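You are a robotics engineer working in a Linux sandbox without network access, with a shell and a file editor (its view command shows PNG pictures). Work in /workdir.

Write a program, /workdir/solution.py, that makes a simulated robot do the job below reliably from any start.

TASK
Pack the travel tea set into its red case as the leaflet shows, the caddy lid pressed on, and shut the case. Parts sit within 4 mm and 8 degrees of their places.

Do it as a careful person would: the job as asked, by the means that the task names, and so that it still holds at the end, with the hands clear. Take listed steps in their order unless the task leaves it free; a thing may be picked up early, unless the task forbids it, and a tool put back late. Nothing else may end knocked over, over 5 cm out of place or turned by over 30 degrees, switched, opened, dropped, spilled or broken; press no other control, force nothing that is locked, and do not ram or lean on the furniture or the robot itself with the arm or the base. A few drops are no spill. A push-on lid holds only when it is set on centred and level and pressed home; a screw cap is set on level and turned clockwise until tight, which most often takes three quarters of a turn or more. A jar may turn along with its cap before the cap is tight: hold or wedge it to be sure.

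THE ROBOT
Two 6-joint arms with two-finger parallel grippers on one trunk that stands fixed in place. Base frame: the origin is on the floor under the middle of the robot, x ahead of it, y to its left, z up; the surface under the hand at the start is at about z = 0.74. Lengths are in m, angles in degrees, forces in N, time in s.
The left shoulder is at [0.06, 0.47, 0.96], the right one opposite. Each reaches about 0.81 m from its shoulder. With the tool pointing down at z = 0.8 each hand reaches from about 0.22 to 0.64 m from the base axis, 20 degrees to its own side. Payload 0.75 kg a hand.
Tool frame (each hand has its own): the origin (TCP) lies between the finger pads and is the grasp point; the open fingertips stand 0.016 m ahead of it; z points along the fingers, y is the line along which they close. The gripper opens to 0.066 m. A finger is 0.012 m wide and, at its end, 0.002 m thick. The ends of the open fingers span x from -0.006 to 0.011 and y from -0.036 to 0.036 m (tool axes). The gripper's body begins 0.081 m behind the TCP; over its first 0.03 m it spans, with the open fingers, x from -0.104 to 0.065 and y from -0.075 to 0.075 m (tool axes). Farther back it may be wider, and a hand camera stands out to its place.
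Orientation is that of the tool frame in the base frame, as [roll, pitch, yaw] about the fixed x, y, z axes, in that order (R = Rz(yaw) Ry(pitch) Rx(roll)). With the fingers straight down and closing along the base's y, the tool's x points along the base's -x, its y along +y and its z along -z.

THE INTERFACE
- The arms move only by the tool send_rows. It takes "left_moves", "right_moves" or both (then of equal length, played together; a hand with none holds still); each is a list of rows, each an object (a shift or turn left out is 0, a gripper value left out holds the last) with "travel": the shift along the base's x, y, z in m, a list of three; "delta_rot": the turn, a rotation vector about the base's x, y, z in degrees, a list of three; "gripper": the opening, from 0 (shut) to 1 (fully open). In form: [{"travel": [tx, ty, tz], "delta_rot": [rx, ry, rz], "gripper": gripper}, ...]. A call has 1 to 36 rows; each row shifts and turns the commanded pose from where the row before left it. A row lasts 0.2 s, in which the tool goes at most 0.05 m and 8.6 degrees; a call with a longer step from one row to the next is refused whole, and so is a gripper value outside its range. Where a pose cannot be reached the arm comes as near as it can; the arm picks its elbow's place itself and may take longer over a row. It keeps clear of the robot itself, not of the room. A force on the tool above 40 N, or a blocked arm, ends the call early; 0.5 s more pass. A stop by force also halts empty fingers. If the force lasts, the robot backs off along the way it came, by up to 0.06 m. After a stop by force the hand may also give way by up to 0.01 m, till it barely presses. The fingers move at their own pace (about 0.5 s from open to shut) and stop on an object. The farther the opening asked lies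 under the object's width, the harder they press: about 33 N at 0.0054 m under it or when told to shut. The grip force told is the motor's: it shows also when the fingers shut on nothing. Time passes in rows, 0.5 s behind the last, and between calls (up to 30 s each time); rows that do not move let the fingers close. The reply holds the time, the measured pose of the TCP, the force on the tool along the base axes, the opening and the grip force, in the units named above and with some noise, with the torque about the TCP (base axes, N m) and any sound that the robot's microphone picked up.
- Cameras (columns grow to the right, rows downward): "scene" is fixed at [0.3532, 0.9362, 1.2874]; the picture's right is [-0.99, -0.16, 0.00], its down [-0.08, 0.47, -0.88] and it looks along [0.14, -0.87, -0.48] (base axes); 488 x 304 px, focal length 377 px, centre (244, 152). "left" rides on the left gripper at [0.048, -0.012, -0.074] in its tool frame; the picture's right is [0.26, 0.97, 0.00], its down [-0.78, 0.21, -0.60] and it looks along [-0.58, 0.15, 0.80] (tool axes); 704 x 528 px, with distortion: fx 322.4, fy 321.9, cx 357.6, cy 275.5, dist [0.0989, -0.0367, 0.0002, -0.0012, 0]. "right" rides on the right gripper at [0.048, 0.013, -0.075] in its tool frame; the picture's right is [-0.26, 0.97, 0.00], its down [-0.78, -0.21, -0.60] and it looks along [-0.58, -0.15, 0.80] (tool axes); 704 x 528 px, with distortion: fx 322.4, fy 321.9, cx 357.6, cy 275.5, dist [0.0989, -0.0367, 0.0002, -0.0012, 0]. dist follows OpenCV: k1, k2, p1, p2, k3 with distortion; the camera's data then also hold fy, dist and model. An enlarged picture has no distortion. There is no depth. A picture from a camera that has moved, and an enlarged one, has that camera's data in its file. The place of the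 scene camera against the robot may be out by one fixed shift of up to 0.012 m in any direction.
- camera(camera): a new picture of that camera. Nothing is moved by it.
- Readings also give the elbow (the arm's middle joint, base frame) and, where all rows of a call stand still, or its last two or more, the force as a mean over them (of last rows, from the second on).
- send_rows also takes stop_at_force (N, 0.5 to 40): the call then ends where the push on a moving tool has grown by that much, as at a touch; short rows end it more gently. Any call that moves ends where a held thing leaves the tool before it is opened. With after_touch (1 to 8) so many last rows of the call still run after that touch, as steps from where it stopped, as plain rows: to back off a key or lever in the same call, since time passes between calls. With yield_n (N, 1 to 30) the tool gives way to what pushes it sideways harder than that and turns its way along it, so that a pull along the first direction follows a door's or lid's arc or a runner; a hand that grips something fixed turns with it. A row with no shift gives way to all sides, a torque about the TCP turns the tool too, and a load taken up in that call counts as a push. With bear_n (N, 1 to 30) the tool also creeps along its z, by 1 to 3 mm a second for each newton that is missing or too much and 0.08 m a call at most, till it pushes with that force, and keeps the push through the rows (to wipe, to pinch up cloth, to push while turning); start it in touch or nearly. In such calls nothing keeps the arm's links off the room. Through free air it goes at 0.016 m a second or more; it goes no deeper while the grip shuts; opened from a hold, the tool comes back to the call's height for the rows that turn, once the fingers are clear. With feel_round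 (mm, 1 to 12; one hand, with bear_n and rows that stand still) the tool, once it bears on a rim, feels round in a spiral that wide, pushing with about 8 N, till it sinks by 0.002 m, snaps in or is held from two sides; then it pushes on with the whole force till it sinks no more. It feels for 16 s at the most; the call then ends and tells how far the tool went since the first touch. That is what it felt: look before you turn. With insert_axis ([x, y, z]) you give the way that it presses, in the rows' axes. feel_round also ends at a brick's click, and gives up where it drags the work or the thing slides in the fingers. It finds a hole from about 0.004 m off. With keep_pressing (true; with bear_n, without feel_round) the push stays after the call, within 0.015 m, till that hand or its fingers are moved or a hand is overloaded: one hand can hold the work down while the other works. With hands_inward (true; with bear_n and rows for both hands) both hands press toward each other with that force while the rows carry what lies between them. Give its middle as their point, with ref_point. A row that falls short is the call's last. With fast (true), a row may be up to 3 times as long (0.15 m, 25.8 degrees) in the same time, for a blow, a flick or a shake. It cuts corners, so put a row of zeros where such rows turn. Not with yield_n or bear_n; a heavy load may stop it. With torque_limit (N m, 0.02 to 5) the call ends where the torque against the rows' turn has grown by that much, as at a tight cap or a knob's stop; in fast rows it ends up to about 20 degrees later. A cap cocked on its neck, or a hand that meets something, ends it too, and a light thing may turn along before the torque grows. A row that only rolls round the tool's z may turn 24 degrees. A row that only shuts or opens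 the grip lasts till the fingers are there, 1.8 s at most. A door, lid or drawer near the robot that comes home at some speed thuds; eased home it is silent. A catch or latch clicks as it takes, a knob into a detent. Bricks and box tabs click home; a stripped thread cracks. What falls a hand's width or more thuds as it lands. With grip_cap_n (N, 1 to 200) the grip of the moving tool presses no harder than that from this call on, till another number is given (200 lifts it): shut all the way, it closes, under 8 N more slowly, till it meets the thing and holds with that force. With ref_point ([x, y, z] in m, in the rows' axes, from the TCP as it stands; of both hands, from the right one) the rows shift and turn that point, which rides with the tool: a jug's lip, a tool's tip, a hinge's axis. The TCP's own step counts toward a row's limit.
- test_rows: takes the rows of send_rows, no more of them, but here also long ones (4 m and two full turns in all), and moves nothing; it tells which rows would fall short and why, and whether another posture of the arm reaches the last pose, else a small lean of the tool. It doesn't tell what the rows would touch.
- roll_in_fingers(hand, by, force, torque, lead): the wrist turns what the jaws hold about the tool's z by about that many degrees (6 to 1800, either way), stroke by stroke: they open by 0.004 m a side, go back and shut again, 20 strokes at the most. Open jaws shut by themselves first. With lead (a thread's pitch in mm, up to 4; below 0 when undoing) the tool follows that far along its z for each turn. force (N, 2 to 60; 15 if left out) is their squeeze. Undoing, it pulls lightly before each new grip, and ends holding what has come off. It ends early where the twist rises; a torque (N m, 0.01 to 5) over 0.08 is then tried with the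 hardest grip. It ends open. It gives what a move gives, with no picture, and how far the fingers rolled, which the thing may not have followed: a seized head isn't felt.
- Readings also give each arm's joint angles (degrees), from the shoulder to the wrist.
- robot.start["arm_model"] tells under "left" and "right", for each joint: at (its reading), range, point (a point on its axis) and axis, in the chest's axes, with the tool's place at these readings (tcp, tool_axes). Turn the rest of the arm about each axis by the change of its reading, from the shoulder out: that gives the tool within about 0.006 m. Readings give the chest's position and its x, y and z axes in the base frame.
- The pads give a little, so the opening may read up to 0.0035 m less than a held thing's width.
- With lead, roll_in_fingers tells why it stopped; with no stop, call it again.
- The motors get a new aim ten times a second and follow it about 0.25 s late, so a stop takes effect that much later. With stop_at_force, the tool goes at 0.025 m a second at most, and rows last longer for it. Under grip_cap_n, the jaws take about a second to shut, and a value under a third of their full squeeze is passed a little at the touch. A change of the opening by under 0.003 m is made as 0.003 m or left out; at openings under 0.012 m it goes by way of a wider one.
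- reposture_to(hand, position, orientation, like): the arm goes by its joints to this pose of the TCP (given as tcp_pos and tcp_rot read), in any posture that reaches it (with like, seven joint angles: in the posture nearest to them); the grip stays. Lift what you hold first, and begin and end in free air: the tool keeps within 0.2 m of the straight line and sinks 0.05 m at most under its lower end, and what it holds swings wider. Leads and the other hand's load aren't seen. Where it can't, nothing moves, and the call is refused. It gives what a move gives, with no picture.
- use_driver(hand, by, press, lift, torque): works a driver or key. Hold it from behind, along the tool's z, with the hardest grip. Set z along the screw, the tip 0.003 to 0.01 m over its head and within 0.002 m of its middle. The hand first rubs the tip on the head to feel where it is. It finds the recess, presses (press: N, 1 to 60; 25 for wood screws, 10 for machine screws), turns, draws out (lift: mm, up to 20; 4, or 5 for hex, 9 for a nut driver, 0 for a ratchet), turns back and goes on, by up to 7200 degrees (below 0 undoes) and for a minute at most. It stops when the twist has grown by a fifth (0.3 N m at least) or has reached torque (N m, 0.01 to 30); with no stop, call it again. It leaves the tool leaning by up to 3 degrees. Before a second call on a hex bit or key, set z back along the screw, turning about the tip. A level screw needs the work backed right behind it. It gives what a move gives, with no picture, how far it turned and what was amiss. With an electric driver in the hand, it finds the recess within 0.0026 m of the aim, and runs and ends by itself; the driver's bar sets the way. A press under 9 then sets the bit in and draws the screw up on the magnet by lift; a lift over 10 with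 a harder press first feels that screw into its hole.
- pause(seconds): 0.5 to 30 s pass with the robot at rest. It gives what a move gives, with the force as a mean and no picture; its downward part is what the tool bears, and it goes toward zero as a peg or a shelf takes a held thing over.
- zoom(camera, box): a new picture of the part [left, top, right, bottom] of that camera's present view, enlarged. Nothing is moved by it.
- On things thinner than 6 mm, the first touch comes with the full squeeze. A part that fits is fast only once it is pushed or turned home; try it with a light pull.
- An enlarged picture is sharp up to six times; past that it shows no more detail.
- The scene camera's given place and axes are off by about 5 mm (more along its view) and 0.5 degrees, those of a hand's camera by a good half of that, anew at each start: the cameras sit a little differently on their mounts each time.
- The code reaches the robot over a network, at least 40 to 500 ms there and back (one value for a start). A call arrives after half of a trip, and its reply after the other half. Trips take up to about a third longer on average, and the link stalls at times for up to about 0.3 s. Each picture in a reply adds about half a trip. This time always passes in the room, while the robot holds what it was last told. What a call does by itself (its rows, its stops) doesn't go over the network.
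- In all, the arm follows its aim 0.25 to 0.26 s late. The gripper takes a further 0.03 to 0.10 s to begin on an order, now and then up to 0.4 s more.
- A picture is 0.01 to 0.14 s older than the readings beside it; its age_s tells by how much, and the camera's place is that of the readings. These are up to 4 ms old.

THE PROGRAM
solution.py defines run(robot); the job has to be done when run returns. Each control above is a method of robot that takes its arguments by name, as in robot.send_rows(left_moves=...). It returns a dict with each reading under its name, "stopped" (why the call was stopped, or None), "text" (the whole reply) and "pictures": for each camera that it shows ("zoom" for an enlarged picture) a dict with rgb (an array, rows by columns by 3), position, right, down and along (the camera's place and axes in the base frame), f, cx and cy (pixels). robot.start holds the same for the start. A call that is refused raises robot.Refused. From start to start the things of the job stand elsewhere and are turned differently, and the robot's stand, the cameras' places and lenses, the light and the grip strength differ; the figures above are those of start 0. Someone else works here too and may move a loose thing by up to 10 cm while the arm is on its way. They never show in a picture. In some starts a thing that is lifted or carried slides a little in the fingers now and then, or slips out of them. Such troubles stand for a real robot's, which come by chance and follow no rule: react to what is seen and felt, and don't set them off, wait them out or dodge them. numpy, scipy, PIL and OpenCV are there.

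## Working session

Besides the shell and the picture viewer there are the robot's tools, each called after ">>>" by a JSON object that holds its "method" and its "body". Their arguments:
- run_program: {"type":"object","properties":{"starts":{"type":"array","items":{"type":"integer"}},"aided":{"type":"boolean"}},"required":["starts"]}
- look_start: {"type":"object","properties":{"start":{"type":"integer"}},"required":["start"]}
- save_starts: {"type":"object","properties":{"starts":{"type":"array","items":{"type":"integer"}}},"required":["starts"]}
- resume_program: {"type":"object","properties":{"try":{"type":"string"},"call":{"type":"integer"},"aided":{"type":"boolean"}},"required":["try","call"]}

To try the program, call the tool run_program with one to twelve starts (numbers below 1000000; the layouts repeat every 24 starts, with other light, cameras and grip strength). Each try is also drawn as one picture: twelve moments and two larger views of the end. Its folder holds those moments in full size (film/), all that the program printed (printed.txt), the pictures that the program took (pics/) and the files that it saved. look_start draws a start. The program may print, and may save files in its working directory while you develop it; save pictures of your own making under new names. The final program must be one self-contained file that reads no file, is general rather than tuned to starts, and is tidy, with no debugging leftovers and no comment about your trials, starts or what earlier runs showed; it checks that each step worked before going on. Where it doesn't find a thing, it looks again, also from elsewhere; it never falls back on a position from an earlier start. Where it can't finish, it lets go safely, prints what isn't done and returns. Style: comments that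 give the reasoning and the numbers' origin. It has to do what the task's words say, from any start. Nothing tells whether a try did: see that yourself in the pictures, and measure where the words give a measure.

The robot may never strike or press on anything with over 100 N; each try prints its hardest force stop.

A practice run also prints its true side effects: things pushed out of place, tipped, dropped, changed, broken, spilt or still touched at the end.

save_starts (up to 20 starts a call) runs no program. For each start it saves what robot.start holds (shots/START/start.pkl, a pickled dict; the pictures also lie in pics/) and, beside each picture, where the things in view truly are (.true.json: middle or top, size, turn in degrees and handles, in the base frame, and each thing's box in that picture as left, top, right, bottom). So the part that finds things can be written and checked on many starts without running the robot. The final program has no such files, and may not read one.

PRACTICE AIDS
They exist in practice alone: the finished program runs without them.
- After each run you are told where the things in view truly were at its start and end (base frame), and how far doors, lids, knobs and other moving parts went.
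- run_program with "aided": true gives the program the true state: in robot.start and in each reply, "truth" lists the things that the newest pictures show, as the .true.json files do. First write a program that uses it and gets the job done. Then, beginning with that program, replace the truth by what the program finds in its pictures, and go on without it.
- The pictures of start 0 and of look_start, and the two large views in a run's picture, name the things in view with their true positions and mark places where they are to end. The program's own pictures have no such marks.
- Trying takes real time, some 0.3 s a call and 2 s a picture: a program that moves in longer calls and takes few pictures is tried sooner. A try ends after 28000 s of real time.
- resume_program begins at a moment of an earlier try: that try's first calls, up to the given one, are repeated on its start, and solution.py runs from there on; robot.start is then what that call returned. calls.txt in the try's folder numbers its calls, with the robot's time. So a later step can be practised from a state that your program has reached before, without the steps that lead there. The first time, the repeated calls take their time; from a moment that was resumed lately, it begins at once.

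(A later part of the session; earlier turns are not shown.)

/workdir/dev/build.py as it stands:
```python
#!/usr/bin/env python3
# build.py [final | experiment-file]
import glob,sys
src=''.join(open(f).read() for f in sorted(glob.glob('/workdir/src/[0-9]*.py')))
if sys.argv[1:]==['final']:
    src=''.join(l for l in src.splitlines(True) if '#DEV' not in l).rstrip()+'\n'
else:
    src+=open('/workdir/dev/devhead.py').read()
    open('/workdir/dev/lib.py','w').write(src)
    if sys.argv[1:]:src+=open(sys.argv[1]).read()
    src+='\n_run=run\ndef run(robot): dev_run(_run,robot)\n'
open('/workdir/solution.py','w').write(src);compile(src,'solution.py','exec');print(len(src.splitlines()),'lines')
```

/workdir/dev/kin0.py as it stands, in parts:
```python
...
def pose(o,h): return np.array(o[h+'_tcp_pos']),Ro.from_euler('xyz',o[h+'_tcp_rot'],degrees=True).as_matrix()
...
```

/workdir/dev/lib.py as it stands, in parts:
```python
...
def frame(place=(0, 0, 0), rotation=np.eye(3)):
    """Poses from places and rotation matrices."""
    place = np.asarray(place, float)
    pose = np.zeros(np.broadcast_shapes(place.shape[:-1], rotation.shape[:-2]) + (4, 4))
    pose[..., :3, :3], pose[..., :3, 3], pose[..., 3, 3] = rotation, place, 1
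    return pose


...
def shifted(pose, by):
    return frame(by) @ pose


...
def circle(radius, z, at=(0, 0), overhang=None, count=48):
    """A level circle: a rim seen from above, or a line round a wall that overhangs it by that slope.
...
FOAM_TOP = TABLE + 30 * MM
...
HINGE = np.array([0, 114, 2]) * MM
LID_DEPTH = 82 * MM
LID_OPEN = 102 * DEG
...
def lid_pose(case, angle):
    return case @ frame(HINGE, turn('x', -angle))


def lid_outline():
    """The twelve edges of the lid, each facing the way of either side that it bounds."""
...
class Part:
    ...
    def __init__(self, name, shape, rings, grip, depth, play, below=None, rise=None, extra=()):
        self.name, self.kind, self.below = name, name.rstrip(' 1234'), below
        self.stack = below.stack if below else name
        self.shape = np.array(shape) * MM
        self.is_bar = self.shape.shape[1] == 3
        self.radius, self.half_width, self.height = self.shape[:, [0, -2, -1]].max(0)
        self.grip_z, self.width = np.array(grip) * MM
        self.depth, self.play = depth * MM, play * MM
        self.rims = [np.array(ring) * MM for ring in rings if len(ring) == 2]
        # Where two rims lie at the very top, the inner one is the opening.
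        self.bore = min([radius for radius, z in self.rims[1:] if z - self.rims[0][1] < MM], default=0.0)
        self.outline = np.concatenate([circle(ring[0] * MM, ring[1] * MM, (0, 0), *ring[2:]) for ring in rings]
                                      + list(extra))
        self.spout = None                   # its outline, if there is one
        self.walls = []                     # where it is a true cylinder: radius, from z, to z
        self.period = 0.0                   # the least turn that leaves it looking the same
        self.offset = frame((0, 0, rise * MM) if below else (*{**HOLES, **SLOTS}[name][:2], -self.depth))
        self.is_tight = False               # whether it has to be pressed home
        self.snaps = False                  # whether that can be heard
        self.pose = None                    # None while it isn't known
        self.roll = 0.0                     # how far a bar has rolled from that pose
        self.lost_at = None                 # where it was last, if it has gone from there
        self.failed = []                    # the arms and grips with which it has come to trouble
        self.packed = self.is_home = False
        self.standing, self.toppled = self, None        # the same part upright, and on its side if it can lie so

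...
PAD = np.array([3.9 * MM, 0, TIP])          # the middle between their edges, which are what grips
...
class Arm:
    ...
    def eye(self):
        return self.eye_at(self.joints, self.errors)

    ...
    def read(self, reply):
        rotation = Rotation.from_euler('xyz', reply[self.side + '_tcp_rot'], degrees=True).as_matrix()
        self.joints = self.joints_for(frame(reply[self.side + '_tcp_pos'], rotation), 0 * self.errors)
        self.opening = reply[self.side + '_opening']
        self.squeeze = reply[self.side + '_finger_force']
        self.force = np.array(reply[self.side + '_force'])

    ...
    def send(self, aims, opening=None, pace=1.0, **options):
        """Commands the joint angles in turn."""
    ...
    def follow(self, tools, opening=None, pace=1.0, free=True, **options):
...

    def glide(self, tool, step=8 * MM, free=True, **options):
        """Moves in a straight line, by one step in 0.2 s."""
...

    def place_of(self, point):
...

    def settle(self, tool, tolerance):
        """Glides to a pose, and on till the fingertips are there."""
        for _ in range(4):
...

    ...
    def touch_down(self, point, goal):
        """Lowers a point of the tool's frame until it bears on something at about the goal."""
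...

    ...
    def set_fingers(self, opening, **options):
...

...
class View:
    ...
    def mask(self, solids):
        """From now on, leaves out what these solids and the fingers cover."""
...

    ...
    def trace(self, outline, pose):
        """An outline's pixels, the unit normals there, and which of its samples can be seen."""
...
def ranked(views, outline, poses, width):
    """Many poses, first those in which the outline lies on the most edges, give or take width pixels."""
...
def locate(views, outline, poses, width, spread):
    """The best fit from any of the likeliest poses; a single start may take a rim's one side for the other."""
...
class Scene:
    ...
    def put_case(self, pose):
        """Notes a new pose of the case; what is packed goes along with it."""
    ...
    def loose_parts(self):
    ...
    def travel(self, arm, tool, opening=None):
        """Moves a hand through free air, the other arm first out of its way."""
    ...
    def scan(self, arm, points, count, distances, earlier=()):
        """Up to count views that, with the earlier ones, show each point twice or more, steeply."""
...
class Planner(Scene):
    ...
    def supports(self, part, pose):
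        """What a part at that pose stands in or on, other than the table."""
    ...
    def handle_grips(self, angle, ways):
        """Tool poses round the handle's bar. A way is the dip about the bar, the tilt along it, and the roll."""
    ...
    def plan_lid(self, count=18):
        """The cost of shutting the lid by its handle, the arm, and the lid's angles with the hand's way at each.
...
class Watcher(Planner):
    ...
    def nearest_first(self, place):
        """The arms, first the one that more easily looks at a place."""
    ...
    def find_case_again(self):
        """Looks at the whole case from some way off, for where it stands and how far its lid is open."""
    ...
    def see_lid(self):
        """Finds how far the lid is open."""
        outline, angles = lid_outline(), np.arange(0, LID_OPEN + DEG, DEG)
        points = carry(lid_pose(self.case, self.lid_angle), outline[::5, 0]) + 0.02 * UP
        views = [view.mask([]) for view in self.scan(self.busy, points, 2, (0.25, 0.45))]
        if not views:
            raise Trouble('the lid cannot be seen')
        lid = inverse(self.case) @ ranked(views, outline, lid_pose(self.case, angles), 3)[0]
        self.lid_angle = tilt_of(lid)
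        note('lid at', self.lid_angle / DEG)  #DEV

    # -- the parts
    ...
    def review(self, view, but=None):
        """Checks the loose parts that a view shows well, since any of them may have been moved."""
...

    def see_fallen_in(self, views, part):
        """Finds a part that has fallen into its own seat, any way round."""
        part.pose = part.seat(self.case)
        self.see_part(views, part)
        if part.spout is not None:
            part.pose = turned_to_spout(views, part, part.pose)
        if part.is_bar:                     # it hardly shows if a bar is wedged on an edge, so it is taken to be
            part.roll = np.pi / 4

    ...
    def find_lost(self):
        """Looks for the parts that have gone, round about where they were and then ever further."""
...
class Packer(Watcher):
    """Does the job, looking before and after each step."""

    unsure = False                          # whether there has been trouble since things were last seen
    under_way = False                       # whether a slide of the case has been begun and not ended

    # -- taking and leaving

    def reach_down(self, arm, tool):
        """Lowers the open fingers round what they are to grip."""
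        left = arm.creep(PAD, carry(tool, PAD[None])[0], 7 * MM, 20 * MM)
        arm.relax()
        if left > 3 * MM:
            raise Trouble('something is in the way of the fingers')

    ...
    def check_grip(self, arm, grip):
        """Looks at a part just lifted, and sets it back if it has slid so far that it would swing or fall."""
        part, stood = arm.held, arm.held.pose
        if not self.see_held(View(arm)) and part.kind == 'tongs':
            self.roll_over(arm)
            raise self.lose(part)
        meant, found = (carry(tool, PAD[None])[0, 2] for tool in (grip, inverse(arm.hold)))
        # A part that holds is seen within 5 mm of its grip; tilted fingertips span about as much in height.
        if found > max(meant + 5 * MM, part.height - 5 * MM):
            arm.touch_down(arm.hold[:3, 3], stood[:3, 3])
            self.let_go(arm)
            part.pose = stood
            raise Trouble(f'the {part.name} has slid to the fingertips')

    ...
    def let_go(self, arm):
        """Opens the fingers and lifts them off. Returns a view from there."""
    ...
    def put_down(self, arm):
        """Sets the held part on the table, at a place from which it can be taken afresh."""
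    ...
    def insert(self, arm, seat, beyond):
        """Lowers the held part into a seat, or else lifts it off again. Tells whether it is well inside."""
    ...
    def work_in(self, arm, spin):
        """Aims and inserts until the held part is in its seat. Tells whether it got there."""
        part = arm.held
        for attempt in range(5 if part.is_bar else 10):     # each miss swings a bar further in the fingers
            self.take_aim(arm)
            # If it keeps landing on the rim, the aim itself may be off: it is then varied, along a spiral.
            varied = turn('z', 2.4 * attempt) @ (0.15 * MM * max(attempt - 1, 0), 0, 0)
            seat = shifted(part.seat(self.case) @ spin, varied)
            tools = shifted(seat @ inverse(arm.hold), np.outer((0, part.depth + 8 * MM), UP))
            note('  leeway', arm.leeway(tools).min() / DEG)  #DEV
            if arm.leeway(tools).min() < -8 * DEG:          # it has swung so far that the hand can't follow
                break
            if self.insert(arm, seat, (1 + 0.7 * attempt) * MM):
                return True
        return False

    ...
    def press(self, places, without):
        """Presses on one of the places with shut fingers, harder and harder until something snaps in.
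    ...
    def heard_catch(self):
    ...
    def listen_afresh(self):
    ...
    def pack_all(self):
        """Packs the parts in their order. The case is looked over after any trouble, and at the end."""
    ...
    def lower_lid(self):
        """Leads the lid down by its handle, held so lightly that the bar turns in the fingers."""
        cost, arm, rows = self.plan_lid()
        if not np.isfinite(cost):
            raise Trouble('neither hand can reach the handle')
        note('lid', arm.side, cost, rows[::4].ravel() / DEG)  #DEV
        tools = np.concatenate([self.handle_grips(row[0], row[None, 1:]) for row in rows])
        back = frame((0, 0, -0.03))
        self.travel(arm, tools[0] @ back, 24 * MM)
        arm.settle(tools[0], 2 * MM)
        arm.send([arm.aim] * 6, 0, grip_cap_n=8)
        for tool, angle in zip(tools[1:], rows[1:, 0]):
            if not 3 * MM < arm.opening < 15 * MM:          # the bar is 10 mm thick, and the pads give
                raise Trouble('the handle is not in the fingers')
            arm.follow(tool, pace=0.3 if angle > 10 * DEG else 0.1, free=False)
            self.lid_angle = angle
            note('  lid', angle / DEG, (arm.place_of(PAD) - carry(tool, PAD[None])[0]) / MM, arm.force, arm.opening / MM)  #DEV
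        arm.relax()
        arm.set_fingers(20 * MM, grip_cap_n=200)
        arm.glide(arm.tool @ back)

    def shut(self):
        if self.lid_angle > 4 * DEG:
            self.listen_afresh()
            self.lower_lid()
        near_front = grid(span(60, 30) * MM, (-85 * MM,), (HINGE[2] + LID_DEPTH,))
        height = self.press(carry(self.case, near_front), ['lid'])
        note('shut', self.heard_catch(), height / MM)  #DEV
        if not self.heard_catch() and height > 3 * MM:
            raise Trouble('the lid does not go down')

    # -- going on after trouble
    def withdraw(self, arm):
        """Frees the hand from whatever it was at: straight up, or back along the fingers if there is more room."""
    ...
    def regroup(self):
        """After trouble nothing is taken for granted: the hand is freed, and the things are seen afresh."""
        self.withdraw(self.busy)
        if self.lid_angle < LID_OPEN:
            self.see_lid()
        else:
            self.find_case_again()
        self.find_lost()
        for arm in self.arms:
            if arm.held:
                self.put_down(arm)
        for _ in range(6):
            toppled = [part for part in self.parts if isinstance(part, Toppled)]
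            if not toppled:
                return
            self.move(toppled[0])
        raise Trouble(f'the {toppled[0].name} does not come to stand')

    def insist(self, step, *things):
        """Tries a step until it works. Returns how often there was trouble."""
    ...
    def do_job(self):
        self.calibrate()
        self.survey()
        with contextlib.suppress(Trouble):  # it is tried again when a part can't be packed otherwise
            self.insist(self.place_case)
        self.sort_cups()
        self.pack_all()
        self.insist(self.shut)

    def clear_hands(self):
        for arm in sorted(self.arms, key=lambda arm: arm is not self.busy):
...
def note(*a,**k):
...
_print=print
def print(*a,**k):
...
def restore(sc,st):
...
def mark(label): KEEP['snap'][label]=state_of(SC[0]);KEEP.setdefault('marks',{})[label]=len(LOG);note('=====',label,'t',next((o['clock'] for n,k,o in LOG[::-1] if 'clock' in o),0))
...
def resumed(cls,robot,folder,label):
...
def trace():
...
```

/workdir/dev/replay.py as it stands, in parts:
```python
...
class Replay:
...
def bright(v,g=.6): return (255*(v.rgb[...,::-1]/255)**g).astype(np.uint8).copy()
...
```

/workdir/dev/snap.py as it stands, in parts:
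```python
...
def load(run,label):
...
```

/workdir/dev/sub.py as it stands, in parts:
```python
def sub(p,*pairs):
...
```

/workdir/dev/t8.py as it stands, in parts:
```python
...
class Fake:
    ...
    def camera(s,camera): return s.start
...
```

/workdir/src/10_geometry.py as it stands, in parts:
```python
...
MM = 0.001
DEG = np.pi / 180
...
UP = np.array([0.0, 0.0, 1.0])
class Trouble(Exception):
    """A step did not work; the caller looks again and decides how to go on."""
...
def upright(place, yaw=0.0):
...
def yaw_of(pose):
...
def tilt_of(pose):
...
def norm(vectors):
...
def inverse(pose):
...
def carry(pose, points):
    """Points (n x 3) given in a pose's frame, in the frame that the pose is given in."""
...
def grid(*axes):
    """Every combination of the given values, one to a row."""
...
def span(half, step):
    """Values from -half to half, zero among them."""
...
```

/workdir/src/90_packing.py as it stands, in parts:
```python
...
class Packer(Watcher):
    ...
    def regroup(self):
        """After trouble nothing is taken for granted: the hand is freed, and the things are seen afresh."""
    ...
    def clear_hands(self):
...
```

```bash
cd /workdir && cp keep/solution_c.py solution.py; sed -n 316,366p src/70_planning.py; sed -n 260,432p src/60_scene.py
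```

```text
    def plan_case(self):
        """The easiest slide after which the case faces the robot and all can be reached.

        Returns its goal and swing, and the parts that have to be set aside first.
        """
        options, movable = [], [part for part in self.loose_parts() if self.can_take(part)]
        for x, y, yaw in grid(np.arange(0.36, 0.49, 0.02), span(0.24, 0.02), np.array([-100, -90, -80]) * DEG):
            goal, short = upright((x, y, self.case[2, 3]), yaw), wrap(yaw - yaw_of(self.case))
            if self.table.distance(case_solids(goal)[0].corners()).max() > -0.01:
                continue
            for swing in [short] + [short - np.sign(short) * 2 * np.pi] * int(abs(short) > 2):
                path = self.slide_to(goal, swing)
                parts = self.obstacles(path, movable)
                if parts is not None:       # setting a part aside is as much work as 20 steps of the slide
                    options.append((len(path) + 20 * (len(parts) + self.handovers(goal)), goal, swing, parts))
        for _, goal, swing, parts in sorted(options, key=lambda option: option[0]):
            with self.supposing(case=goal, gone=parts):
                if self.is_workable():
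                    note('case to', goal[:2, 3], yaw_of(goal) / DEG, swing / DEG, *[part.name for part in parts])  #DEV
                    return goal, swing, parts
        raise Trouble('there is no place for the case at which all can be reached')

    def plan_stroke(self, path):
        """The arm and the grip that take the case furthest along a path, its width, and how many steps that is."""
        # The foam can be pinched between two holes, or with the wall: x, y, heading, width.
        pinches = np.array([(x, -100.8, 0, 24.5) for x in (-108, -36, 36, 108)]
                           + [(x, -64.5, 90, 24) for x in (-145, -72, 0, 72, 145)]
                           + [(-142, 57.7, 90, 32), (-51.6, 57.7, 90, 36), (40, 57.7, 90, 37), (134, 57.7, 90, 48)])
        number, flip, tilt, lean = grid(range(len(pinches)), (0, 180), span(45, 15), span(15, 15)).T
        x, y, heading, width = pinches[number.astype(int)].T
        grips = frame(np.c_[x, y, 0 * x - 9] * MM,
                      tool_rotation((heading + flip) * DEG, tilt * DEG, lean * DEG)) @ frame(-PAD)
        plans = []
        for arm in self.arms:
            cramps = []
            for case in [self.case, *path]:
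                with self.supposing(case=case):
                    stations = np.array([case @ grips, shifted(case @ grips, 0.04 * UP)])
                    cramps.append(self.cramp(arm, stations, self.solids(['tray']), 0.045))
            worst = np.maximum.accumulate(cramps)
            steps = np.sum(worst < 2.5, 0) - 1
            # Far from the middle, the pinch has more twist to bear.
            costs = (worst[steps, np.arange(len(grips))] + (tilt / 30) ** 2 + np.abs(lean) / 3
                     + np.hypot(x, y - 30) / 50 - steps)
            k = costs.argmin()
            plans.append((costs[k], arm, grips[k], width[k] * MM, steps[k]))
        _, arm, grip, width, steps = min(plans, key=lambda plan: plan[0])
        if steps < 1:
            raise Trouble('neither hand can slide the case')
        note('stroke', arm.side, carry(grip, PAD[None])[0] / MM, tilt_of(grip @ frame((0, 0, 0), DOWN)) / DEG, steps, 'of', len(path))  #DEV
        return arm, grip, width, steps
            return self.sight_of(who, poses, points) ** 2 * np.minimum(1, 0.35 / ranges)

        tools = self.viewpoints(arm, points, distances, 2500) if len(points) else []
        if len(tools) == 0:
            return []
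        eyes, worth = (tools @ inverse(arm.tool) @ arm.eye)[:, :3, 3], worth_of(arm, tools)
        # Views that need little twist of the wrist are quicker to reach.
        ease = 1 - 0.12 * np.abs(arm.joints_for(tools)[:, 5] - arm.joints[5])
        covered, chosen = sum((worth_of(view.arm, view.tool[None])[0] for view in earlier), np.zeros(len(points))), []
        for _ in range(count):
            chosen.append(int(np.argmax(ease * (worth @ np.exp(-2 * covered)))))
            covered += worth[chosen[-1]]
            ease = ease * np.minimum(1, norm(eyes - eyes[chosen[-1]]) / 0.07)   # apart, they give depth
        return list(self.tour(arm, tools[sorted(set(chosen))]))

    # -- finding things

    def look_round(self, earlier):
        """Views of the whole table from both hands, most of all of what the earlier ones missed."""
        points = grid(np.arange(0.22, 0.82, 0.035), span(0.65, 0.035), (TABLE + 0.02,))
        points = points[case_solids(self.case)[0].distance(points) > 0.01]
        return [view for arm in self.arms[::-1]
                for view in self.scan(arm, points[arm.outward * (points[:, 1] - self.case[1, 3]) > -0.03],
                                      7, (0.25, 0.5), earlier)]

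    def survey(self):
        """Finds the table's edges, the leaflet and all parts."""
        views = []
        for _ in range(4):
            views += self.look_round(views)
            self.table, leaflet = search_table(views), search_leaflet(views)
            self.identify(views, Chart((0.18, -0.75), (0.9, 0.7), 1.5 * MM))
            missing = [part.name for part in self.parts if part.pose is None]
            if leaflet is not None:
                self.fixtures = [leaflet_solid(leaflet)] + [LOW_THINGS] * bool(missing)
                if not missing:
                    return
        raise Trouble('not found: ' + ', '.join(missing or ['leaflet']))

    def identify(self, views, chart, floors=(TABLE,)):
        """Gives each part whose place isn't known the likeliest find that nothing else takes up."""
        def is_free(pose):
            taken = case_solids(self.case)[:int(pose[2, 3] < TABLE + 9 * MM)] + [
                solid for part in self.parts if part.pose is not None for solid in part.solids()]
            return all(solid.distance(pose[:3, 3] + 0.01 * UP) > 7 * MM for solid in taken)

        kinds = {part.kind: part for part in self.parts if part.pose is None}
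        guesses = [guess for floor in floors for guess in search_parts(views, kinds.values(), chart, floor)
                   if is_free(guess[2])]
        finds = []
        for score, part, pose in sorted(guesses, key=lambda guess: -guess[0]):
            fit = fit_standing(views, part, pose)
            if len(floors) > 1 and len(finds) < 5 and fit.share < 0.6:
                askew = fit_askew(views[:3], part, part.edges(), fit.pose)
                fit = askew if askew.share > max(1.3 * fit.share, 0.5) else fit
            # The wood's grain bears out about a third of any outline. A hole's edge does more, but has the foam's hue.
            if fit.share > 0.4 and (pose[2, 3] == TABLE or off_colour(views, part, fit.pose) < 0.2):
                finds.append((score * fit.share, part.kind, fit.pose))
            note('find', part.kind, score, fit.share, fit.pose[:3, 3] / MM, tilt_of(fit.pose) / DEG)  #DEV
        for score, kind, pose in sorted(finds, key=lambda find: -find[0]):
            wanted = [part for part in self.parts if part.kind == kind and part.pose is None]
            # Chance likenesses score up to 0.16. They only tempt where the part itself may not be standing at all.
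            if wanted and score > (0.1 if wanted[0].lost_at is None else 0.17) and is_free(pose):
                wanted[0].seen_at(pose)
                note('taken', kind, score)  #DEV

    # -- calibration

    def calibrate(self):
        """Finds the case, and from views of it each arm's errors."""
        for arm in self.arms:
            if arm.tool[2, 3] < SKY + 0.04:
                arm.follow(frame((*arm.tool[:2, 3], SKY + 0.05), DOWN))
        for _ in range(3):
            sightings = []
            for arm in self.arms:
                self.sight_case(arm, sightings)
            if self.adjust(sightings) < 2:  # else the case may have been moved between them
                return
            for arm in self.arms:
                arm.errors = 0 * arm.errors
        raise Trouble('the views of the case do not agree')

    def sight_case(self, arm, sightings):
        """Adds to the sightings those of one arm, each as its joint angles and the case's pose in its camera."""
        view, fit = self.find_case(arm)
        self.case = upright((*fit.pose[:2, 3], FOAM_TOP), yaw_of(fit.pose))
        sightings.append((arm, view.joints, inverse(view.eye) @ fit.pose))
        self.adjust(sightings)
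        whites = [foam_colour(view, fit.pose)]
        # Of tall things only the leaflet is left, which stands behind the parts.
        self.fixtures = [LOW_THINGS, Solid.between(np.eye(4), (0.62, -0.9, TABLE), (1.1, 0.9, SKY - 0.03))]
        for _ in range(4):
            for view in self.tour(arm, self.telling_views(arm, sightings, min(11 - len(whites), 7))):
                fit = Fit([view], FOAM_OUTLINE, self.case, ANY_POSE, (10, 8, 5, 3, 3), signed=True)
                if fit.share < 0.8:
                    fit = search_case(view)[0]
                if fit.hits > 150 and fit.share > 0.7:
                    sightings.append((arm, view.joints, inverse(view.eye) @ fit.pose))
                    self.adjust(sightings)
                    whites.append(foam_colour(view, fit.pose))
        arm.white = np.median(whites, 0)
        if len(whites) < 6:
            raise Trouble(f'the {arm.side} hand cannot see the case well enough')

    def find_case(self, arm):
        """Looks from one place after another until the foam shows. Returns the view and the fit."""
        targets = grid(np.arange(0.35, 0.7, 0.05), span(0.25, 0.05), (FOAM_TOP,))
        for attempt in range(12):
            view = View(arm)
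            fit = search_case(view)[0]
            # Turned end for end, the outline still finds the border, but no more than a third of its edges.
            if fit.hits > 170 and fit.share > 0.5:
                return view, fit
            if self.case is not None and attempt < 4:
                wanted = carry(self.case, FOAM_OUTLINE[::4, 0])
            else:
                wanted = targets[norm(targets - targets[self.random.integers(len(targets))]) < 0.25]
            tools = self.viewpoints(arm, wanted, (0.3, 0.55), 1500)
            if len(tools):
                self.travel(arm, tools[np.argmax(self.sight_of(arm, tools, wanted).sum(1))])
        raise Trouble('the case is nowhere to be seen')

    def telling_views(self, arm, sightings, count):
        """Tool poses with a good view of the foam, picked to tell the most about the arm's errors."""
        if count <= 0:
            return []
        edges = carry(self.case, FOAM_OUTLINE[::4, 0])
        tools = self.viewpoints(arm, (edges + 2 * self.case[:3, 3]) / 3, (0.17, 0.48), 4000)
        sight = self.sight_of(arm, tools, edges)
        tools = tools[np.argsort(-np.minimum(sight, 0.7).mean(1))[:max(len(tools) // 3, 20)]]
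        known = [joints for who, joints, _ in sightings if who is arm]
        joints = np.r_[known, arm.joints_for(tools)]
        seen_as = inverse(arm.eye_at(joints, arm.errors)) @ self.case
        slopes = np.stack([as_six(inverse(self.case) @ arm.eye_at(joints, arm.errors + 0.01 * change) @ seen_as)
                           for change in np.diag(ERROR_SPREAD)], 1) / (0.01 * SIGHTING_NOISE)
        gains = slopes @ np.swapaxes(slopes, 1, 2)
        information = np.eye(len(ERROR_SPREAD)) + gains[:len(known)].sum(0)
        chosen = []
        for _ in range(min(count, len(tools))):
            chosen.append(int(np.argmax(np.linalg.slogdet(information + gains[len(known):])[1])))
            information = information + gains[len(known) + chosen[-1]]
        return tools[sorted(set(chosen))]

    def adjust(self, sightings):
        """Finds the arms' errors and the case's pose that best explain all sightings of the foam.

        Returns what stays unexplained, as a multiple of a sighting's noise.
        """
        size = len(ERROR_SPREAD)

        def misfit(values):
            case = upright((*values[-3:-1], FOAM_TOP), values[-1])
            gaps = []
            for arm, errors in zip(self.arms, values[:-3].reshape(2, size)):
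                gaps.append(errors / ERROR_SPREAD)
                own = [sighting[1:] for sighting in sightings if sighting[0] is arm]
                if own:
                    joints, seen_as = map(np.array, zip(*own))
                    gaps.append(np.ravel(as_six(inverse(case) @ arm.eye_at(joints, errors) @ seen_as)
                                         / SIGHTING_NOISE))
                    # The fingertips are known to lie within some millimetres of their reading.
                    true, read = (arm.links(joints[0], share * errors)[1][:3, 3] for share in (1, 0))
                    gaps.append((true - read) / (7 * MM))
            return np.concatenate(gaps)

        start = np.r_[self.arms[0].errors, self.arms[1].errors, self.case[:2, 3], yaw_of(self.case)]
        result = least_squares(misfit, start, x_scale=np.r_[ERROR_SPREAD, ERROR_SPREAD, 0.01, 0.01, 0.05],
                               loss='soft_l1', f_scale=3, max_nfev=25)
        self.arms[0].errors, self.arms[1].errors = result.x[:-3].reshape(2, size)
        self.case = upright((*result.x[-3:-1], FOAM_TOP), result.x[-1])
        if len(sightings) % 11 == 0: note('adjust', len(sightings), rms=np.sqrt(np.mean(result.fun ** 2)), case=result.x[-3:] / [MM, MM, DEG])  #DEV
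        return np.sqrt(np.mean(result.fun ** 2))
```

```bash
cd /workdir && cat dev/sub.py && cat > dev/t120.py <<'EOF'
from sub import *
sub('80', '''        """Finds how far the lid is open."""
        outline, angles = lid_outline(), np.arange(0, LID_OPEN + DEG, DEG)
        points = carry(lid_pose(self.case, self.lid_angle), outline[::5, 0]) + 0.02 * UP
        views = [view.mask([]) for view in self.scan(self.busy, points, 2, (0.25, 0.45))]
        if not views:
            raise Trouble('the lid cannot be seen')
        lid = inverse(self.case) @ ranked(views, outline, lid_pose(self.case, angles), 3)[0]
        self.lid_angle = tilt_of(lid)
        note('lid at', self.lid_angle / DEG)  #DEV
''', '''        """Finds how far the lid is open, and where a pull on its handle may have dragged the case."""
        outline = lid_outline()
        points = carry(lid_pose(self.case, self.lid_angle), outline[::5, 0]) + 0.02 * UP
        views = [view.mask([]) for view in self.scan(self.busy, points, 3, (0.3, 0.45))]
        if not views:
            raise Trouble('the lid cannot be seen')
        x, y, yaw, angle = grid(span(0.03, 0.01), span(0.03, 0.01), span(15, 3) * DEG, np.linspace(0, LID_OPEN, 35)).T
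        fit = search_lid(views, lid_pose(self.case @ upright(np.c_[x, y, 0 * x], yaw), angle))
        note('lid fit', fit.hits, fit.seen)  #DEV
        self.lid_angle = np.arctan2(-fit.pose[2, 1], fit.pose[2, 2])
        case = fit.pose @ inverse(lid_pose(np.eye(4), self.lid_angle))
        self.put_case(upright((*case[:2, 3], FOAM_TOP), yaw_of(case)))
        note('lid at', self.lid_angle / DEG, self.case[:3, 3] / MM, yaw_of(self.case) / DEG)  #DEV
''')
sub('80', '''    def see_fallen_in(self, views, part):''', '''    def look_over(self, place):
        """Checks the loose parts round a place: one moved by up to 10 cm may have got in a hand's way there."""
        near = [part for part in self.loose_parts() if norm((part.pose[:3, 3] - place)[:2]) < 0.18]
        if near:
            points = np.concatenate([carry(part.pose, part.outline[::12, 0]) for part in near])
            for view in self.scan(self.nearest_first(place)[0], points, 2, (0.18, 0.26)):
                with contextlib.suppress(Trouble):      # what has gone is noted as lost
                    self.review(view)

    def see_fallen_in(self, views, part):''')
sub('90', '''        self.withdraw(self.busy)
        if self.lid_angle < LID_OPEN:
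            self.see_lid()
        else:
            self.find_case_again()
        self.find_lost()
''', '''        place = self.busy.place_of(PAD)
        self.withdraw(self.busy)
        if self.lid_touched:
            self.see_lid()
        else:
            self.find_case_again()
        self.look_over(place)
        self.find_lost()
''')
sub('90', '''    under_way = False                       # whether a slide of the case has been begun and not ended
''', '''    under_way = False                       # whether a slide of the case has been begun and not ended
    lid_touched = False                     # whether the lid may be anything but wide open
''')
sub('90', '''        arm.settle(tools[0], 2 * MM)
        arm.send([arm.aim] * 6, 0, grip_cap_n=8)
''', '''        self.lid_touched = True
        arm.settle(tools[0], 2 * MM)
        arm.send([arm.aim] * 6, 0, grip_cap_n=8)
''')
sub('90', '''        arm.glide(arm.tool @ back)

    def shut(self):
        if self.lid_angle > 4 * DEG:
            self.listen_afresh()
            self.lower_lid()
        near_front = grid(span(60, 30) * MM, (-85 * MM,), (HINGE[2] + LID_DEPTH,))
        height = self.press(carry(self.case, near_front), ['lid'])
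        note('shut', self.heard_catch(), height / MM)  #DEV
        if not self.heard_catch() and height > 3 * MM:
            raise Trouble('the lid does not go down')
''', '''        arm.settle(arm.tool @ back, 3 * MM)     # all the way, or fingers that shut later would catch the handle

    def shut(self):
        """Lowers the lid and presses it till its catch clicks. A light catch does so as the lid comes down."""
        if not self.heard_catch() and self.lid_angle > 4 * DEG:
            self.lower_lid()
        if not self.heard_catch():
            near_front = grid(span(60, 30) * MM, (-85 * MM,), (HINGE[2] + LID_DEPTH,))
            height = self.press(carry(self.case, near_front), ['lid'])
            note('shut', self.heard_catch(), height / MM)  #DEV
            if not self.heard_catch() and height > 3 * MM:
                raise Trouble('the lid does not go down')
''')
sub('90', '''        self.pack_all()
        self.insist(self.shut)
''', '''        self.pack_all()
        self.listen_afresh()
        self.insist(self.shut)
''')
sub('90', '''            arm.touch_down(arm.hold[:3, 3], stood[:3, 3])
            self.let_go(arm)
            part.pose = stood
            raise''', '''            if part.is_bar and self.supports(part, stood):      # unaimed, it would land on its slot's edge
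                self.put_down(arm)
            else:
                arm.touch_down(arm.hold[:3, 3], stood[:3, 3])
                self.let_go(arm)
                part.pose = stood
            raise''')
sub('90', '''            if self.insert(arm, seat, (1 + 0.7 * attempt) * MM):
                return True
''', '''            # A bar that didn't sit after all has mostly come down short of its slot's end.
            if self.insert(arm, seat, min(1 + 0.7 * attempt + 2 * part.insertions, 4.5) * MM):
                part.insertions += 1
                return True
''')
sub('20', '''        self.packed = self.is_home = False
''', '''        self.insertions = 0                 # how often it has been put into its seat
        self.packed = self.is_home = False
''')
EOF
cd dev && PYTHONPATH=. python3 t120.py; cd ..; sed -n 1,191p src/10_geometry.py | grep -n "def \|^class " ; grep -n "^def \|^# ---" src/50_finding.py; cat dev/x17.tpl dev/mk17.sh
```

```text
def sub(p,*pairs):
    p='/workdir/src/'+p;s=open(p).read()
    for a,b in zip(pairs[::2],pairs[1::2]):
        assert s.count(a)==1,(p,a,s.count(a)); s=s.replace(a,b)
    open(p,'w').write(s)
def cut(p,a,b,new):
    p='/workdir/src/'+p;s=open(p).read();i=s.index(a);j=s.index(b,i) if b else len(s)
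    open(p,'w').write(s[:i]+new+s[j:])
27:class Trouble(Exception):
33:def turn(axis, angle):
46:def frame(place=(0, 0, 0), rotation=np.eye(3)):
54:def upright(place, yaw=0.0):
58:def yaw_of(pose):
62:def tilt_of(pose):
66:def wrap(angle, period=2 * np.pi):
70:def norm(vectors):
74:def inverse(pose):
79:def carry(pose, points):
84:def shifted(pose, by):
88:def small_move(six):
94:def as_six(pose):
98:def straight(start, end, step):
105:def grid(*axes):
110:def span(half, step):
118:class Solid:
121:    def __init__(self, pose, half, is_round=False):
125:    def between(cls, pose, low, high, is_round=False):
129:    def local(self, points):
132:    def distance(self, points):
141:    def corners(self):
147:    def hides(self, eye, points):
159:def circle(radius, z, at=(0, 0), overhang=None, count=48):
170:def moved(outline, pose):
174:def line(start, end, step=4 * MM, facing=UP):
182:def rectangle(at, half, z, step, trim):
3:def foam_colour(view, case):
9:# ---------------------------------------------------------------- finding the other things
14:def search_leaflet(views):
40:def search_table(views):
68:def walls_round(table):
75:def hue_gaps(colours, part):
83:def likeness(colours, part):
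87:def off_colour(views, part, pose, points=None):
98:def search_parts(views, parts, chart, floor):
117:def search_toppled(views, part, chart, floor, taken):
132:def search_lodged(views, part, hole, radius):
142:def search_resting(views, part, chart, relief):
165:def turned_to_spout(views, part, pose):
173:def fit_standing(views, part, guess, afresh=True):
192:def fit_askew(views, part, outline, guess):
def brief(sc,step,*things):
    for attempt in range(5):
        try:
            if sc.unsure:sc.regroup()
            sc.unsure=False;mark(' '.join([step.__name__]+[x.name for x in things])+"'"*attempt);step(*things);return attempt
        except Trouble as trouble:
            print('Trouble:',trouble);sc.unsure=True
            if 'nowhere' in str(trouble):break
    raise Trouble('no')
def drop(sc,part,off):
    arm,grip,stopover=sc.plan(part)
    while stopover is not None:
        sc.bring(part,arm,grip,stopover);arm,grip,stopover=sc.plan(part)
    sc.take(arm,part,grip)
    sc.carry_over(arm,shifted(part.seat(sc.case),np.r_[off,0]*MM),part.depth+HOVER)
    part.pose=arm.tool@arm.hold
    arm.set_fingers(arm.opening+8*MM);arm.send([arm.aim]*5)
    arm.held=None;sc.lose(part);sc.unsure=True
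def said(part):
    for n,k,o in LOG[::-1]:
        for t in o.get('truth',[]):
            if t['name'].endswith(part.kind) and (part.kind!='cup' or norm(np.array(t['centre'][:2])-part.seat(SC[0].case)[:2,3])<.06):
                return np.round((inverse(part.seat(SC[0].case))@np.r_[t['centre'],1])[:3]/MM-(0,0,part.height/2/MM)).tolist(),t.get('tilt',0)
def run(robot):
    sc=resumed(Packer,robot,'@RUN','pack @PART')
    r=robot.pause(seconds=0.5)
    for a in sc.arms: a.read(r)
    trials=@TRIALS
    k0=[p.name for p in sc.parts].index('@PART')
    for k in range(k0,len(sc.parts)):
        part=sc.parts[k].standing
        if not any(n in trials for n in [p.name for p in sc.parts[k:]]):break
        for off in trials.get(part.name,[]):
            part.packed=part.is_home=False;part.failed=[]
            mark(f'drop {part.name} {off}')
            try:drop(sc,part,off)
            except Trouble as t:
                _print('no drop',part.name,str(t)[:60]);sc.unsure=True;sc.insist(sc.pack,part);continue
            mark(f'dropped {part.name} {off}');n=len(LOG)
            sc.withdraw(sc.busy);View(sc.busy);lay=said(part)
            try:t=brief(sc,sc.pack,part)
            except Trouble:
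                _print('FAILED',part.name,off,lay,n);return
            _print('ok',part.name,off,lay,'troubles',t,said(part),n)
        if not part.packed:sc.insist(sc.pack,part)
#!/bin/bash
# mk17.sh RUN PART TRIALS
cd /workdir; sed "s/@RUN/$1/; s/@PART/$2/g; s/@TRIALS/$3/" dev/x17.tpl > dev/x17.py; python3 dev/build.py dev/x17.pyTraceback (most recent call last):
  File "/workdir/dev/t120.py", line 2, in <module>
    sub('80', '''        """Finds how far the lid is open."""
    ~~~^^^^^^^^^^^^^^^^^^^^^^^^^^^^^^^^^^^^^^^^^^^^^^^^^^^^^^
            outline, angles = lid_outline(), np.arange(0, LID_OPEN + DEG, DEG)
            ^^^^^^^^^^^^^^^^^^^^^^^^^^^^^^^^^^^^^^^^^^^^^^^^^^^^^^^^^^^^^^^^^^
    ...<19 lines>...
            note('lid at', self.lid_angle / DEG, self.case[:3, 3] / MM, yaw_of(self.case) / DEG)  #DEV
            ^^^^^^^^^^^^^^^^^^^^^^^^^^^^^^^^^^^^^^^^^^^^^^^^^^^^^^^^^^^^^^^^^^^^^^^^^^^^^^^^^^^^^^^^^^
    ''')
    ^^^^
  File "/workdir/dev/sub.py", line 2, in sub
    p='/workdir/src/'+p;s=open(p).read()
                          ~~~~^^^
FileNotFoundError: [Errno 2] No such file or directory: '/workdir/src/80'
```

```bash
cd /workdir && sed -i "s/^sub('80'/sub('80_watching.py'/; s/^sub('90'/sub('90_packing.py'/; s/^sub('20'/sub('20_things.py'/" dev/t120.py && cd dev && PYTHONPATH=. python3 t120.py; cd .. && cat >> src/50_finding.py <<'EOF'


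def search_lid(views, guesses):
    return locate(views, lid_outline(), guesses, 5, [6 * MM] * 3 + [2 * DEG] * 3)
EOF
sed -n 70,115p src/50_finding.py; cat > dev/x18.py <<'EOF'
def truth():
    r=SC[0].robot.camera(camera='scene')
    return [(t['name'],t.get('centre'),t.get('yaw'),{k:v for k,v in t.items() if 'turn' in k or 'open' in k or 'angle' in k}) for t in r.get('truth',[]) if 'case' in t['name']]
def run(robot):
    sc=resumed(Packer,robot,'053_start130','shut')
    r=robot.pause(seconds=0.5)
    for a in sc.arms: a.read(r)
    sc.listen_afresh()
    for stop,by in [(84,(0,0.02,0)),(54,(-0.01,-0.03,0)),(24,(0.005,0.03,0))]:
        cost,arm,rows=sc.plan_lid()
        tools=np.concatenate([sc.handle_grips(row[0],row[None,1:]) for row in rows]);back=frame((0,0,-0.03))
        sc.travel(arm,tools[0]@back,24*MM);sc.lid_touched=True;arm.settle(tools[0],2*MM);arm.send([arm.aim]*6,0,grip_cap_n=8)
        _print('opening',arm.opening)
        try:
            for tool,angle in zip(tools[1:],rows[1:,0]):
                arm.follow(tool,pace=0.3,free=False);sc.lid_angle=angle
                if angle<stop*DEG+.01:break
            arm.set_fingers(0,grip_cap_n=200)
            arm.glide(shifted(arm.tool,by),free=False)
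        except Trouble as t:_print('T',t)
        mark(f'lid {stop}');c=time.process_time()
        try:sc.regroup()
        except Trouble as t:_print('T',t)
        _print(stop,'seen',round(sc.lid_angle/DEG,1),(sc.case[:3,3]/MM).round(1),round(yaw_of(sc.case)/DEG,1),'cpu',round(time.process_time()-c),truth())
    _print(sc.insist(sc.shut))
    sc.see_lid();_print('seen',round(sc.lid_angle/DEG,1),(sc.case[:3,3]/MM).round(1),round(yaw_of(sc.case)/DEG,1),truth())
    sc.clear_hands()
EOF
python3 dev/build.py dev/x18.py; grep "===== shut" runs/053_start130/notes.txt
```

```text
    x, y = table.half[:2] + 15 * MM
    return [Solid.between(table.pose, (*low, -1), (*high, 1))
            for low, high in (((x, -2), (2, 2)), ((-2, y), (2, 2)), ((-2, -2), (2, -y)))]


def hue_gaps(colours, part):
    """How colours, given as logarithms with the foam as white, differ from the part's hue."""
    gaps = colours[..., ::2] - colours[..., 1:2] - HUES[part.kind]
    if HUES[part.kind][0] < -0.1:           # where it is well lit, the green glaze looks up to 0.2 greener
        gaps[..., 0] -= np.clip(gaps[..., 0], -0.2, 0)
    return gaps


def likeness(colours, part):
    return np.exp(-(norm(hue_gaps(colours, part)) / 0.12) ** 2)


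def off_colour(views, part, pose, points=None):
    """How far the hue seen at that pose is from the part's: all over it, or at some of its points."""
    if points is None:
        widest = part.shape[part.shape[:, 0].argmax()]
        points = grid(span(0.7, 0.14), span(0.7, 0.14), (0.5, 0.7, 0.9)) * widest[[0, -2, -1]]
    colours = np.concatenate([view.colours(carry(pose, points)) - view.arm.white for view in views])
    if len(colours) == 0:
        return 1.0
    return norm(np.median(hue_gaps(colours, part), 0))


def search_parts(views, parts, chart, floor):
    """Poses in which such parts may stand on that floor, as (score, part, pose)."""
    edges_at = functools.cache(lambda z: chart.edges(views, floor + z))
    finds = []
    for part in parts:
        if part.is_bar:
            top, yaws = part.outline[part.outline[:, 0, 2] > part.height - MM], np.arange(0, 180, 3) * DEG
            scores = np.array([chart.match(edges_at(part.height), moved(top, upright((0, 0, 0), yaw))) for yaw in yaws])
        else:
            yaws = [0.0]
            scores = np.average([[chart.match(edges_at(z), circle(radius, 0, count=128))] for radius, z in part.rims],
                                0, [radius for radius, _ in part.rims])
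        for i, j in chart.peaks(scores.max(0), 14):
            pose = upright((*chart.places[i, j], floor), yaws[scores[:, i, j].argmax()])
            # Gloss shifts a hue by up to 0.1; those of different stuffs lie 0.2 or more apart.
            finds.append((scores[:, i, j].max() - 2 * max(off_colour(views, part, pose) - 0.08, 0), part, pose))
    return [find for find in finds if find[0] > 0.2]

2861 lines
[790] ===== shut t 1232.50 
```

>>> {"method": "resume_program", "body": {"try": "053_start130", "call": 790, "aided": true}}

```text
start 130: the program ran to its end; ended at 1421 s after 96 calls; force stops 0; side effects: none; picture: runs/077_start130/film.png
truly, at the start (base frame, m): tea case middle [0.46, -0.11, 0.756], turned -90.0 degrees; clay teapot middle [0.334, -0.614, 0.769], turned 100.0 degrees; infuser basket middle [0.476, 0.128, 0.762], turned -157.0 degrees; teapot lid middle [0.342, -0.36, 0.752], turned 107.0 degrees; porcelain jug middle [0.359, 0.3, 0.774], turned 6.0 degrees; brass strainer middle [0.674, -0.421, 0.752], turned -5.0 degrees; small tea caddy middle [0.383, 0.114, 0.77], turned -179.0 degrees; caddy stopper middle [0.42, 0.21, 0.75], turned 178.0 degrees; small tea cup middle [0.62, 0.103, 0.758], turned -116.0 degrees; small tea cup middle [0.492, 0.304, 0.758], turned -101.0 degrees; small tea cup middle [0.471, -0.346, 0.758], turned -72.0 degrees; small tea cup middle [0.361, -0.497, 0.758], turned -67.0 degrees; bamboo tongs middle [0.635, 0.297, 0.748], turned 117.0 degrees; bamboo scoop middle [0.449, -0.522, 0.748], turned -50.0 degrees; caddy lid middle [0.562, -0.463, 0.756], turned 53.0 degrees; tea case lid middle [0.653, -0.11, 0.874], turned to 102.0 degrees (shut 0.0, open 102.0)
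truly, at the end (base frame, m): tea case middle [0.457, -0.109, 0.756], turned -90.0 degrees; infuser basket middle [0.514, -0.012, 0.798], turned -133.0 degrees; porcelain jug middle [0.51, -0.103, 0.787], turned -90.0 degrees; small tea caddy middle [0.516, -0.193, 0.784], turned -166.0 degrees; caddy stopper middle [0.516, -0.193, 0.817], turned 128.0 degrees; small tea cup middle [0.392, -0.074, 0.772], turned -147.0 degrees; small tea cup middle [0.393, -0.001, 0.772], turned -134.0 degrees; bamboo tongs middle [0.453, -0.051, 0.771], turned -90.0 degrees; tea case lid middle [0.454, -0.109, 0.829], turned to -0.0 degrees (shut 0.0, open 102.0)
truly, parts that move: tea case lid turns from 0 (shut) to 102 (open) degrees: 102 at the start, 0 to 102 on the way, -0 at the end
opening 0.0074
84 seen 101.6 [ 460.1 -103.7  770. ] -87.9 cpu 2 [('tea case', [0.459, -0.104, 0.756], -88.0, {}), ('tea case lid', [0.652, -0.098, 0.874], None, {'shut_open': [0.0, 102.0]})]
opening 0.0077
54 seen 52.4 [ 447.8 -133.   770. ] -86.8 cpu 2 [('tea case', [0.447, -0.129, 0.756], -87.0, {}), ('tea case lid', [0.534, -0.125, 0.899], None, {'shut_open': [0.0, 102.0]})]
opening 0.0096
24 seen 1.9 [ 456.8 -109.1  770. ] -89.8 cpu 2 [('tea case', [0.456, -0.11, 0.756], -90.0, {}), ('tea case lid', [0.457, -0.11, 0.834], None, {'shut_open': [0.0, 102.0]})]
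0
seen 7.4 [ 443.8 -110.7  770. ] -89.8 [('tea case', [0.457, -0.109, 0.756], -90.0, {}), ('tea case lid', [0.454, -0.109, 0.829], None, {'shut_open': [0.0, 102.0]})]
```

```bash
cd /workdir && cp keep/solution_c.py solution.py; grep "lid fit\|lid at\|PRINT\|STOP\|SOUND" $(ls -d runs/*/ | sort | tail -1)notes.txt
```

```text
[21] lid fit 269 396 
[21] lid at 101.63 [460.06,-103.67,770.] -87.89 
[44] lid fit 285 382 
[44] lid at 52.38 [447.78,-133.01,770.] -86.81 
[70] lid fit 240 400 
[70] lid at 1.88 [456.83,-109.07,770.] -89.84 
[80] SOUND heard: click 
[93] lid fit 195 364 
[93] lid at 7.39 [443.79,-110.73,770.] -89.81 
```

```bash
cd /workdir && cat dev/snap.py dev/replay.py | head -70; python3 - <<'EOF'
import pickle
st,LOG,K=pickle.load(open('/workdir/runs/077_start130/log.pkl','rb'))
print([(i,k['camera']) for i,(n,k,o) in enumerate(LOG) if n=='camera'])
EOF
ls runs/077_start130/pics/*.png | xargs -n1 basename | tr '\n' ' '
```

```text
from replay import *
import sys,warnings;warnings.simplefilter('ignore')
P=lib._print
def load(run,label):
    R=Replay(run);sc=R.scene;sc.__class__=Packer;restore(sc,R.keep['snap'][label]);sc.R=R;return sc
def draw(sc,path=(),pts=()):
    im=np.full((330,560,3),255,np.uint8);px=lambda p:np.int32(np.c_[(0.65-p[:,1])*400,(0.95-p[:,0])*400])
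    def poly(s,c):cv2.polylines(im,[cv2.convexHull(px(s.corners()))],True,c,1)
    for c in path:
        for s in case_solids(c)[0:6:5]:poly(s,(200,220,255))
    for s in sc.solids()+[sc.table]:poly(s,(0,0,0))
    for p in sc.parts:
        if p.pose is not None:cv2.putText(im,p.name[:2]+p.name[-2:],tuple(px(p.pose[None,:3,3])[0]-(10,0)),0,.33,(0,0,200))
    for q in pts:cv2.circle(im,tuple(px(q[None])[0]),1,(0,160,0))
    return im
# offline replay of a run's pictures as View objects
import glob,pickle,cv2,numpy as np,re
import lib
from lib import *
class Fake:
    Refused=Exception
    def __init__(s,start): s.start=start;s.rgb=None
    def camera(s,camera): return {'pictures':{camera:dict(s.pic,rgb=s.rgb)}}
class Replay:
    def __init__(s,folder):
        s.folder=folder=folder if '/' in folder else '/workdir/runs/'+folder
        s.start,s.log,s.keep=pickle.load(open(folder+'/log.pkl','rb'))
        for c,p in s.start['pictures'].items(): p['rgb']=cv2.imread(f'{folder}/pics/000_{c}.png')[...,::-1].copy() if glob.glob(f'{folder}/pics/000_{c}.png') else np.zeros((528,704,3),np.uint8)
        s.robot=Fake(s.start);s.scene=Scene(s.robot)
        s.arm={a.side:a for a in s.scene.arms}
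        files=sorted((f for f in glob.glob(folder+'/pics/*.png') if '/000_' not in f),key=lambda f:int(re.findall(r'/(\d+)_\w+\.png',f)[0]))
        calls=[i for i,(n,k,o) in enumerate(s.log) if n in('camera','zoom')]
        s.file=dict(zip(calls[::-1],files[::-1]));s.calls=calls
        if s.keep and 'errors' in s.keep:
            for a,e in zip(s.scene.arms,s.keep['errors']):a.errors=np.r_[e,np.zeros(len(a.errors)-len(e))]
            s.scene.case=s.keep['case']
    def reading(s,i):
        for j in range(i,-1,-1):
            if 'left_tcp_pos' in s.log[j][2]:return s.log[j][2]
        return s.start
    def view(s,i):
        arm=s.arm[s.log[i][1]['camera']];arm.read(s.reading(i))
        s.robot.rgb=cv2.imread(s.file[i])[...,::-1].copy()
        s.robot.pic=s.log[i][2]['pictures'][arm.side]
        v=View(arm);v.rgb=s.robot.rgb;v.call=i;v.opening=arm.opening;return v
    def truth(s,lo=0,hi=None):
        out=[]
        for n,k,o in s.log[lo:hi]:
            for t in o.get('truth',[]):
                if not any(u['name']==t['name'] and np.allclose(u['centre'],t['centre'],atol=.004) for u in out):out.append(t)
        return out
def bright(v,g=.6): return (255*(v.rgb[...,::-1]/255)**g).astype(np.uint8).copy()
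NAMES={'tongs':'bamboo tongs','scoop':'bamboo scoop','teapot':'clay teapot','basket':'infuser basket','teapot lid':'teapot lid','jug':'porcelain jug','strainer':'brass strainer','caddy':'small tea caddy','stopper':'caddy stopper','caddy lid':'caddy lid','cup':'small tea cup'}
KIND={v:k for k,v in NAMES.items()}
def true_poses(T):
    return [(KIND[t['name']],upright((*t['centre'][:2],t['foot_top_z'][0]),t['yaw']*DEG)@frame((0,{'clay teapot':.007,'porcelain jug':.005}.get(t['name'],0),0))) for t in T if t['name'] in KIND]
[(16, 'right'), (18, 'right'), (20, 'right'), (21, 'scene'), (39, 'right'), (41, 'right'), (43, 'right'), (44, 'scene'), (65, 'right'), (67, 'right'), (69, 'right'), (70, 'scene'), (88, 'right'), (90, 'right'), (92, 'right'), (93, 'scene')]
845_right.png 863_right.png 865_right.png 867_right.png 868_scene.png 886_right.png 888_right.png 890_right.png 891_scene.png 912_right.png 914_right.png 916_right.png 917_scene.png 935_right.png 937_right.png 939_right.png 940_scene.png 
```

```bash
cd /workdir && cat > dev/t121.py <<'EOF'
from snap import *
import time
R=Replay('077_start130');sc=R.scene;sc.__class__=Packer
T={16:((459,-104),-88,102),39:((447,-129),-87,52.4),65:((456,-110),-90,1.9),88:((457,-109),-90,0)}
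def views_of(c):
    restore(sc,R.keep['snap'][c]);return [R.view(i).mask([]) for i in (c,c+2,c+4)]
if __name__=='__main__':
    rows=[]
    for c,(xy,yaw,a) in T.items():
        vs=views_of(c);lid=lid_pose(upright((xy[0]*MM,xy[1]*MM,FOAM_TOP),yaw*DEG),a*DEG);ims=[]
        for v in vs:
            im=bright(v);px,_,seen=v.trace(lid_outline(),lid)
            for p in px[seen]:cv2.circle(im,tuple(np.int32(p+.5)),2,(0,255,0),-1)
            ims.append(cv2.resize(im,None,fx=.6,fy=.6,interpolation=cv2.INTER_AREA))
        rows.append(np.hstack(ims))
    cv2.imwrite('/tmp/m.png',np.vstack(rows))
EOF
cd dev && python3 t121.py
```

```text
(no output)
```

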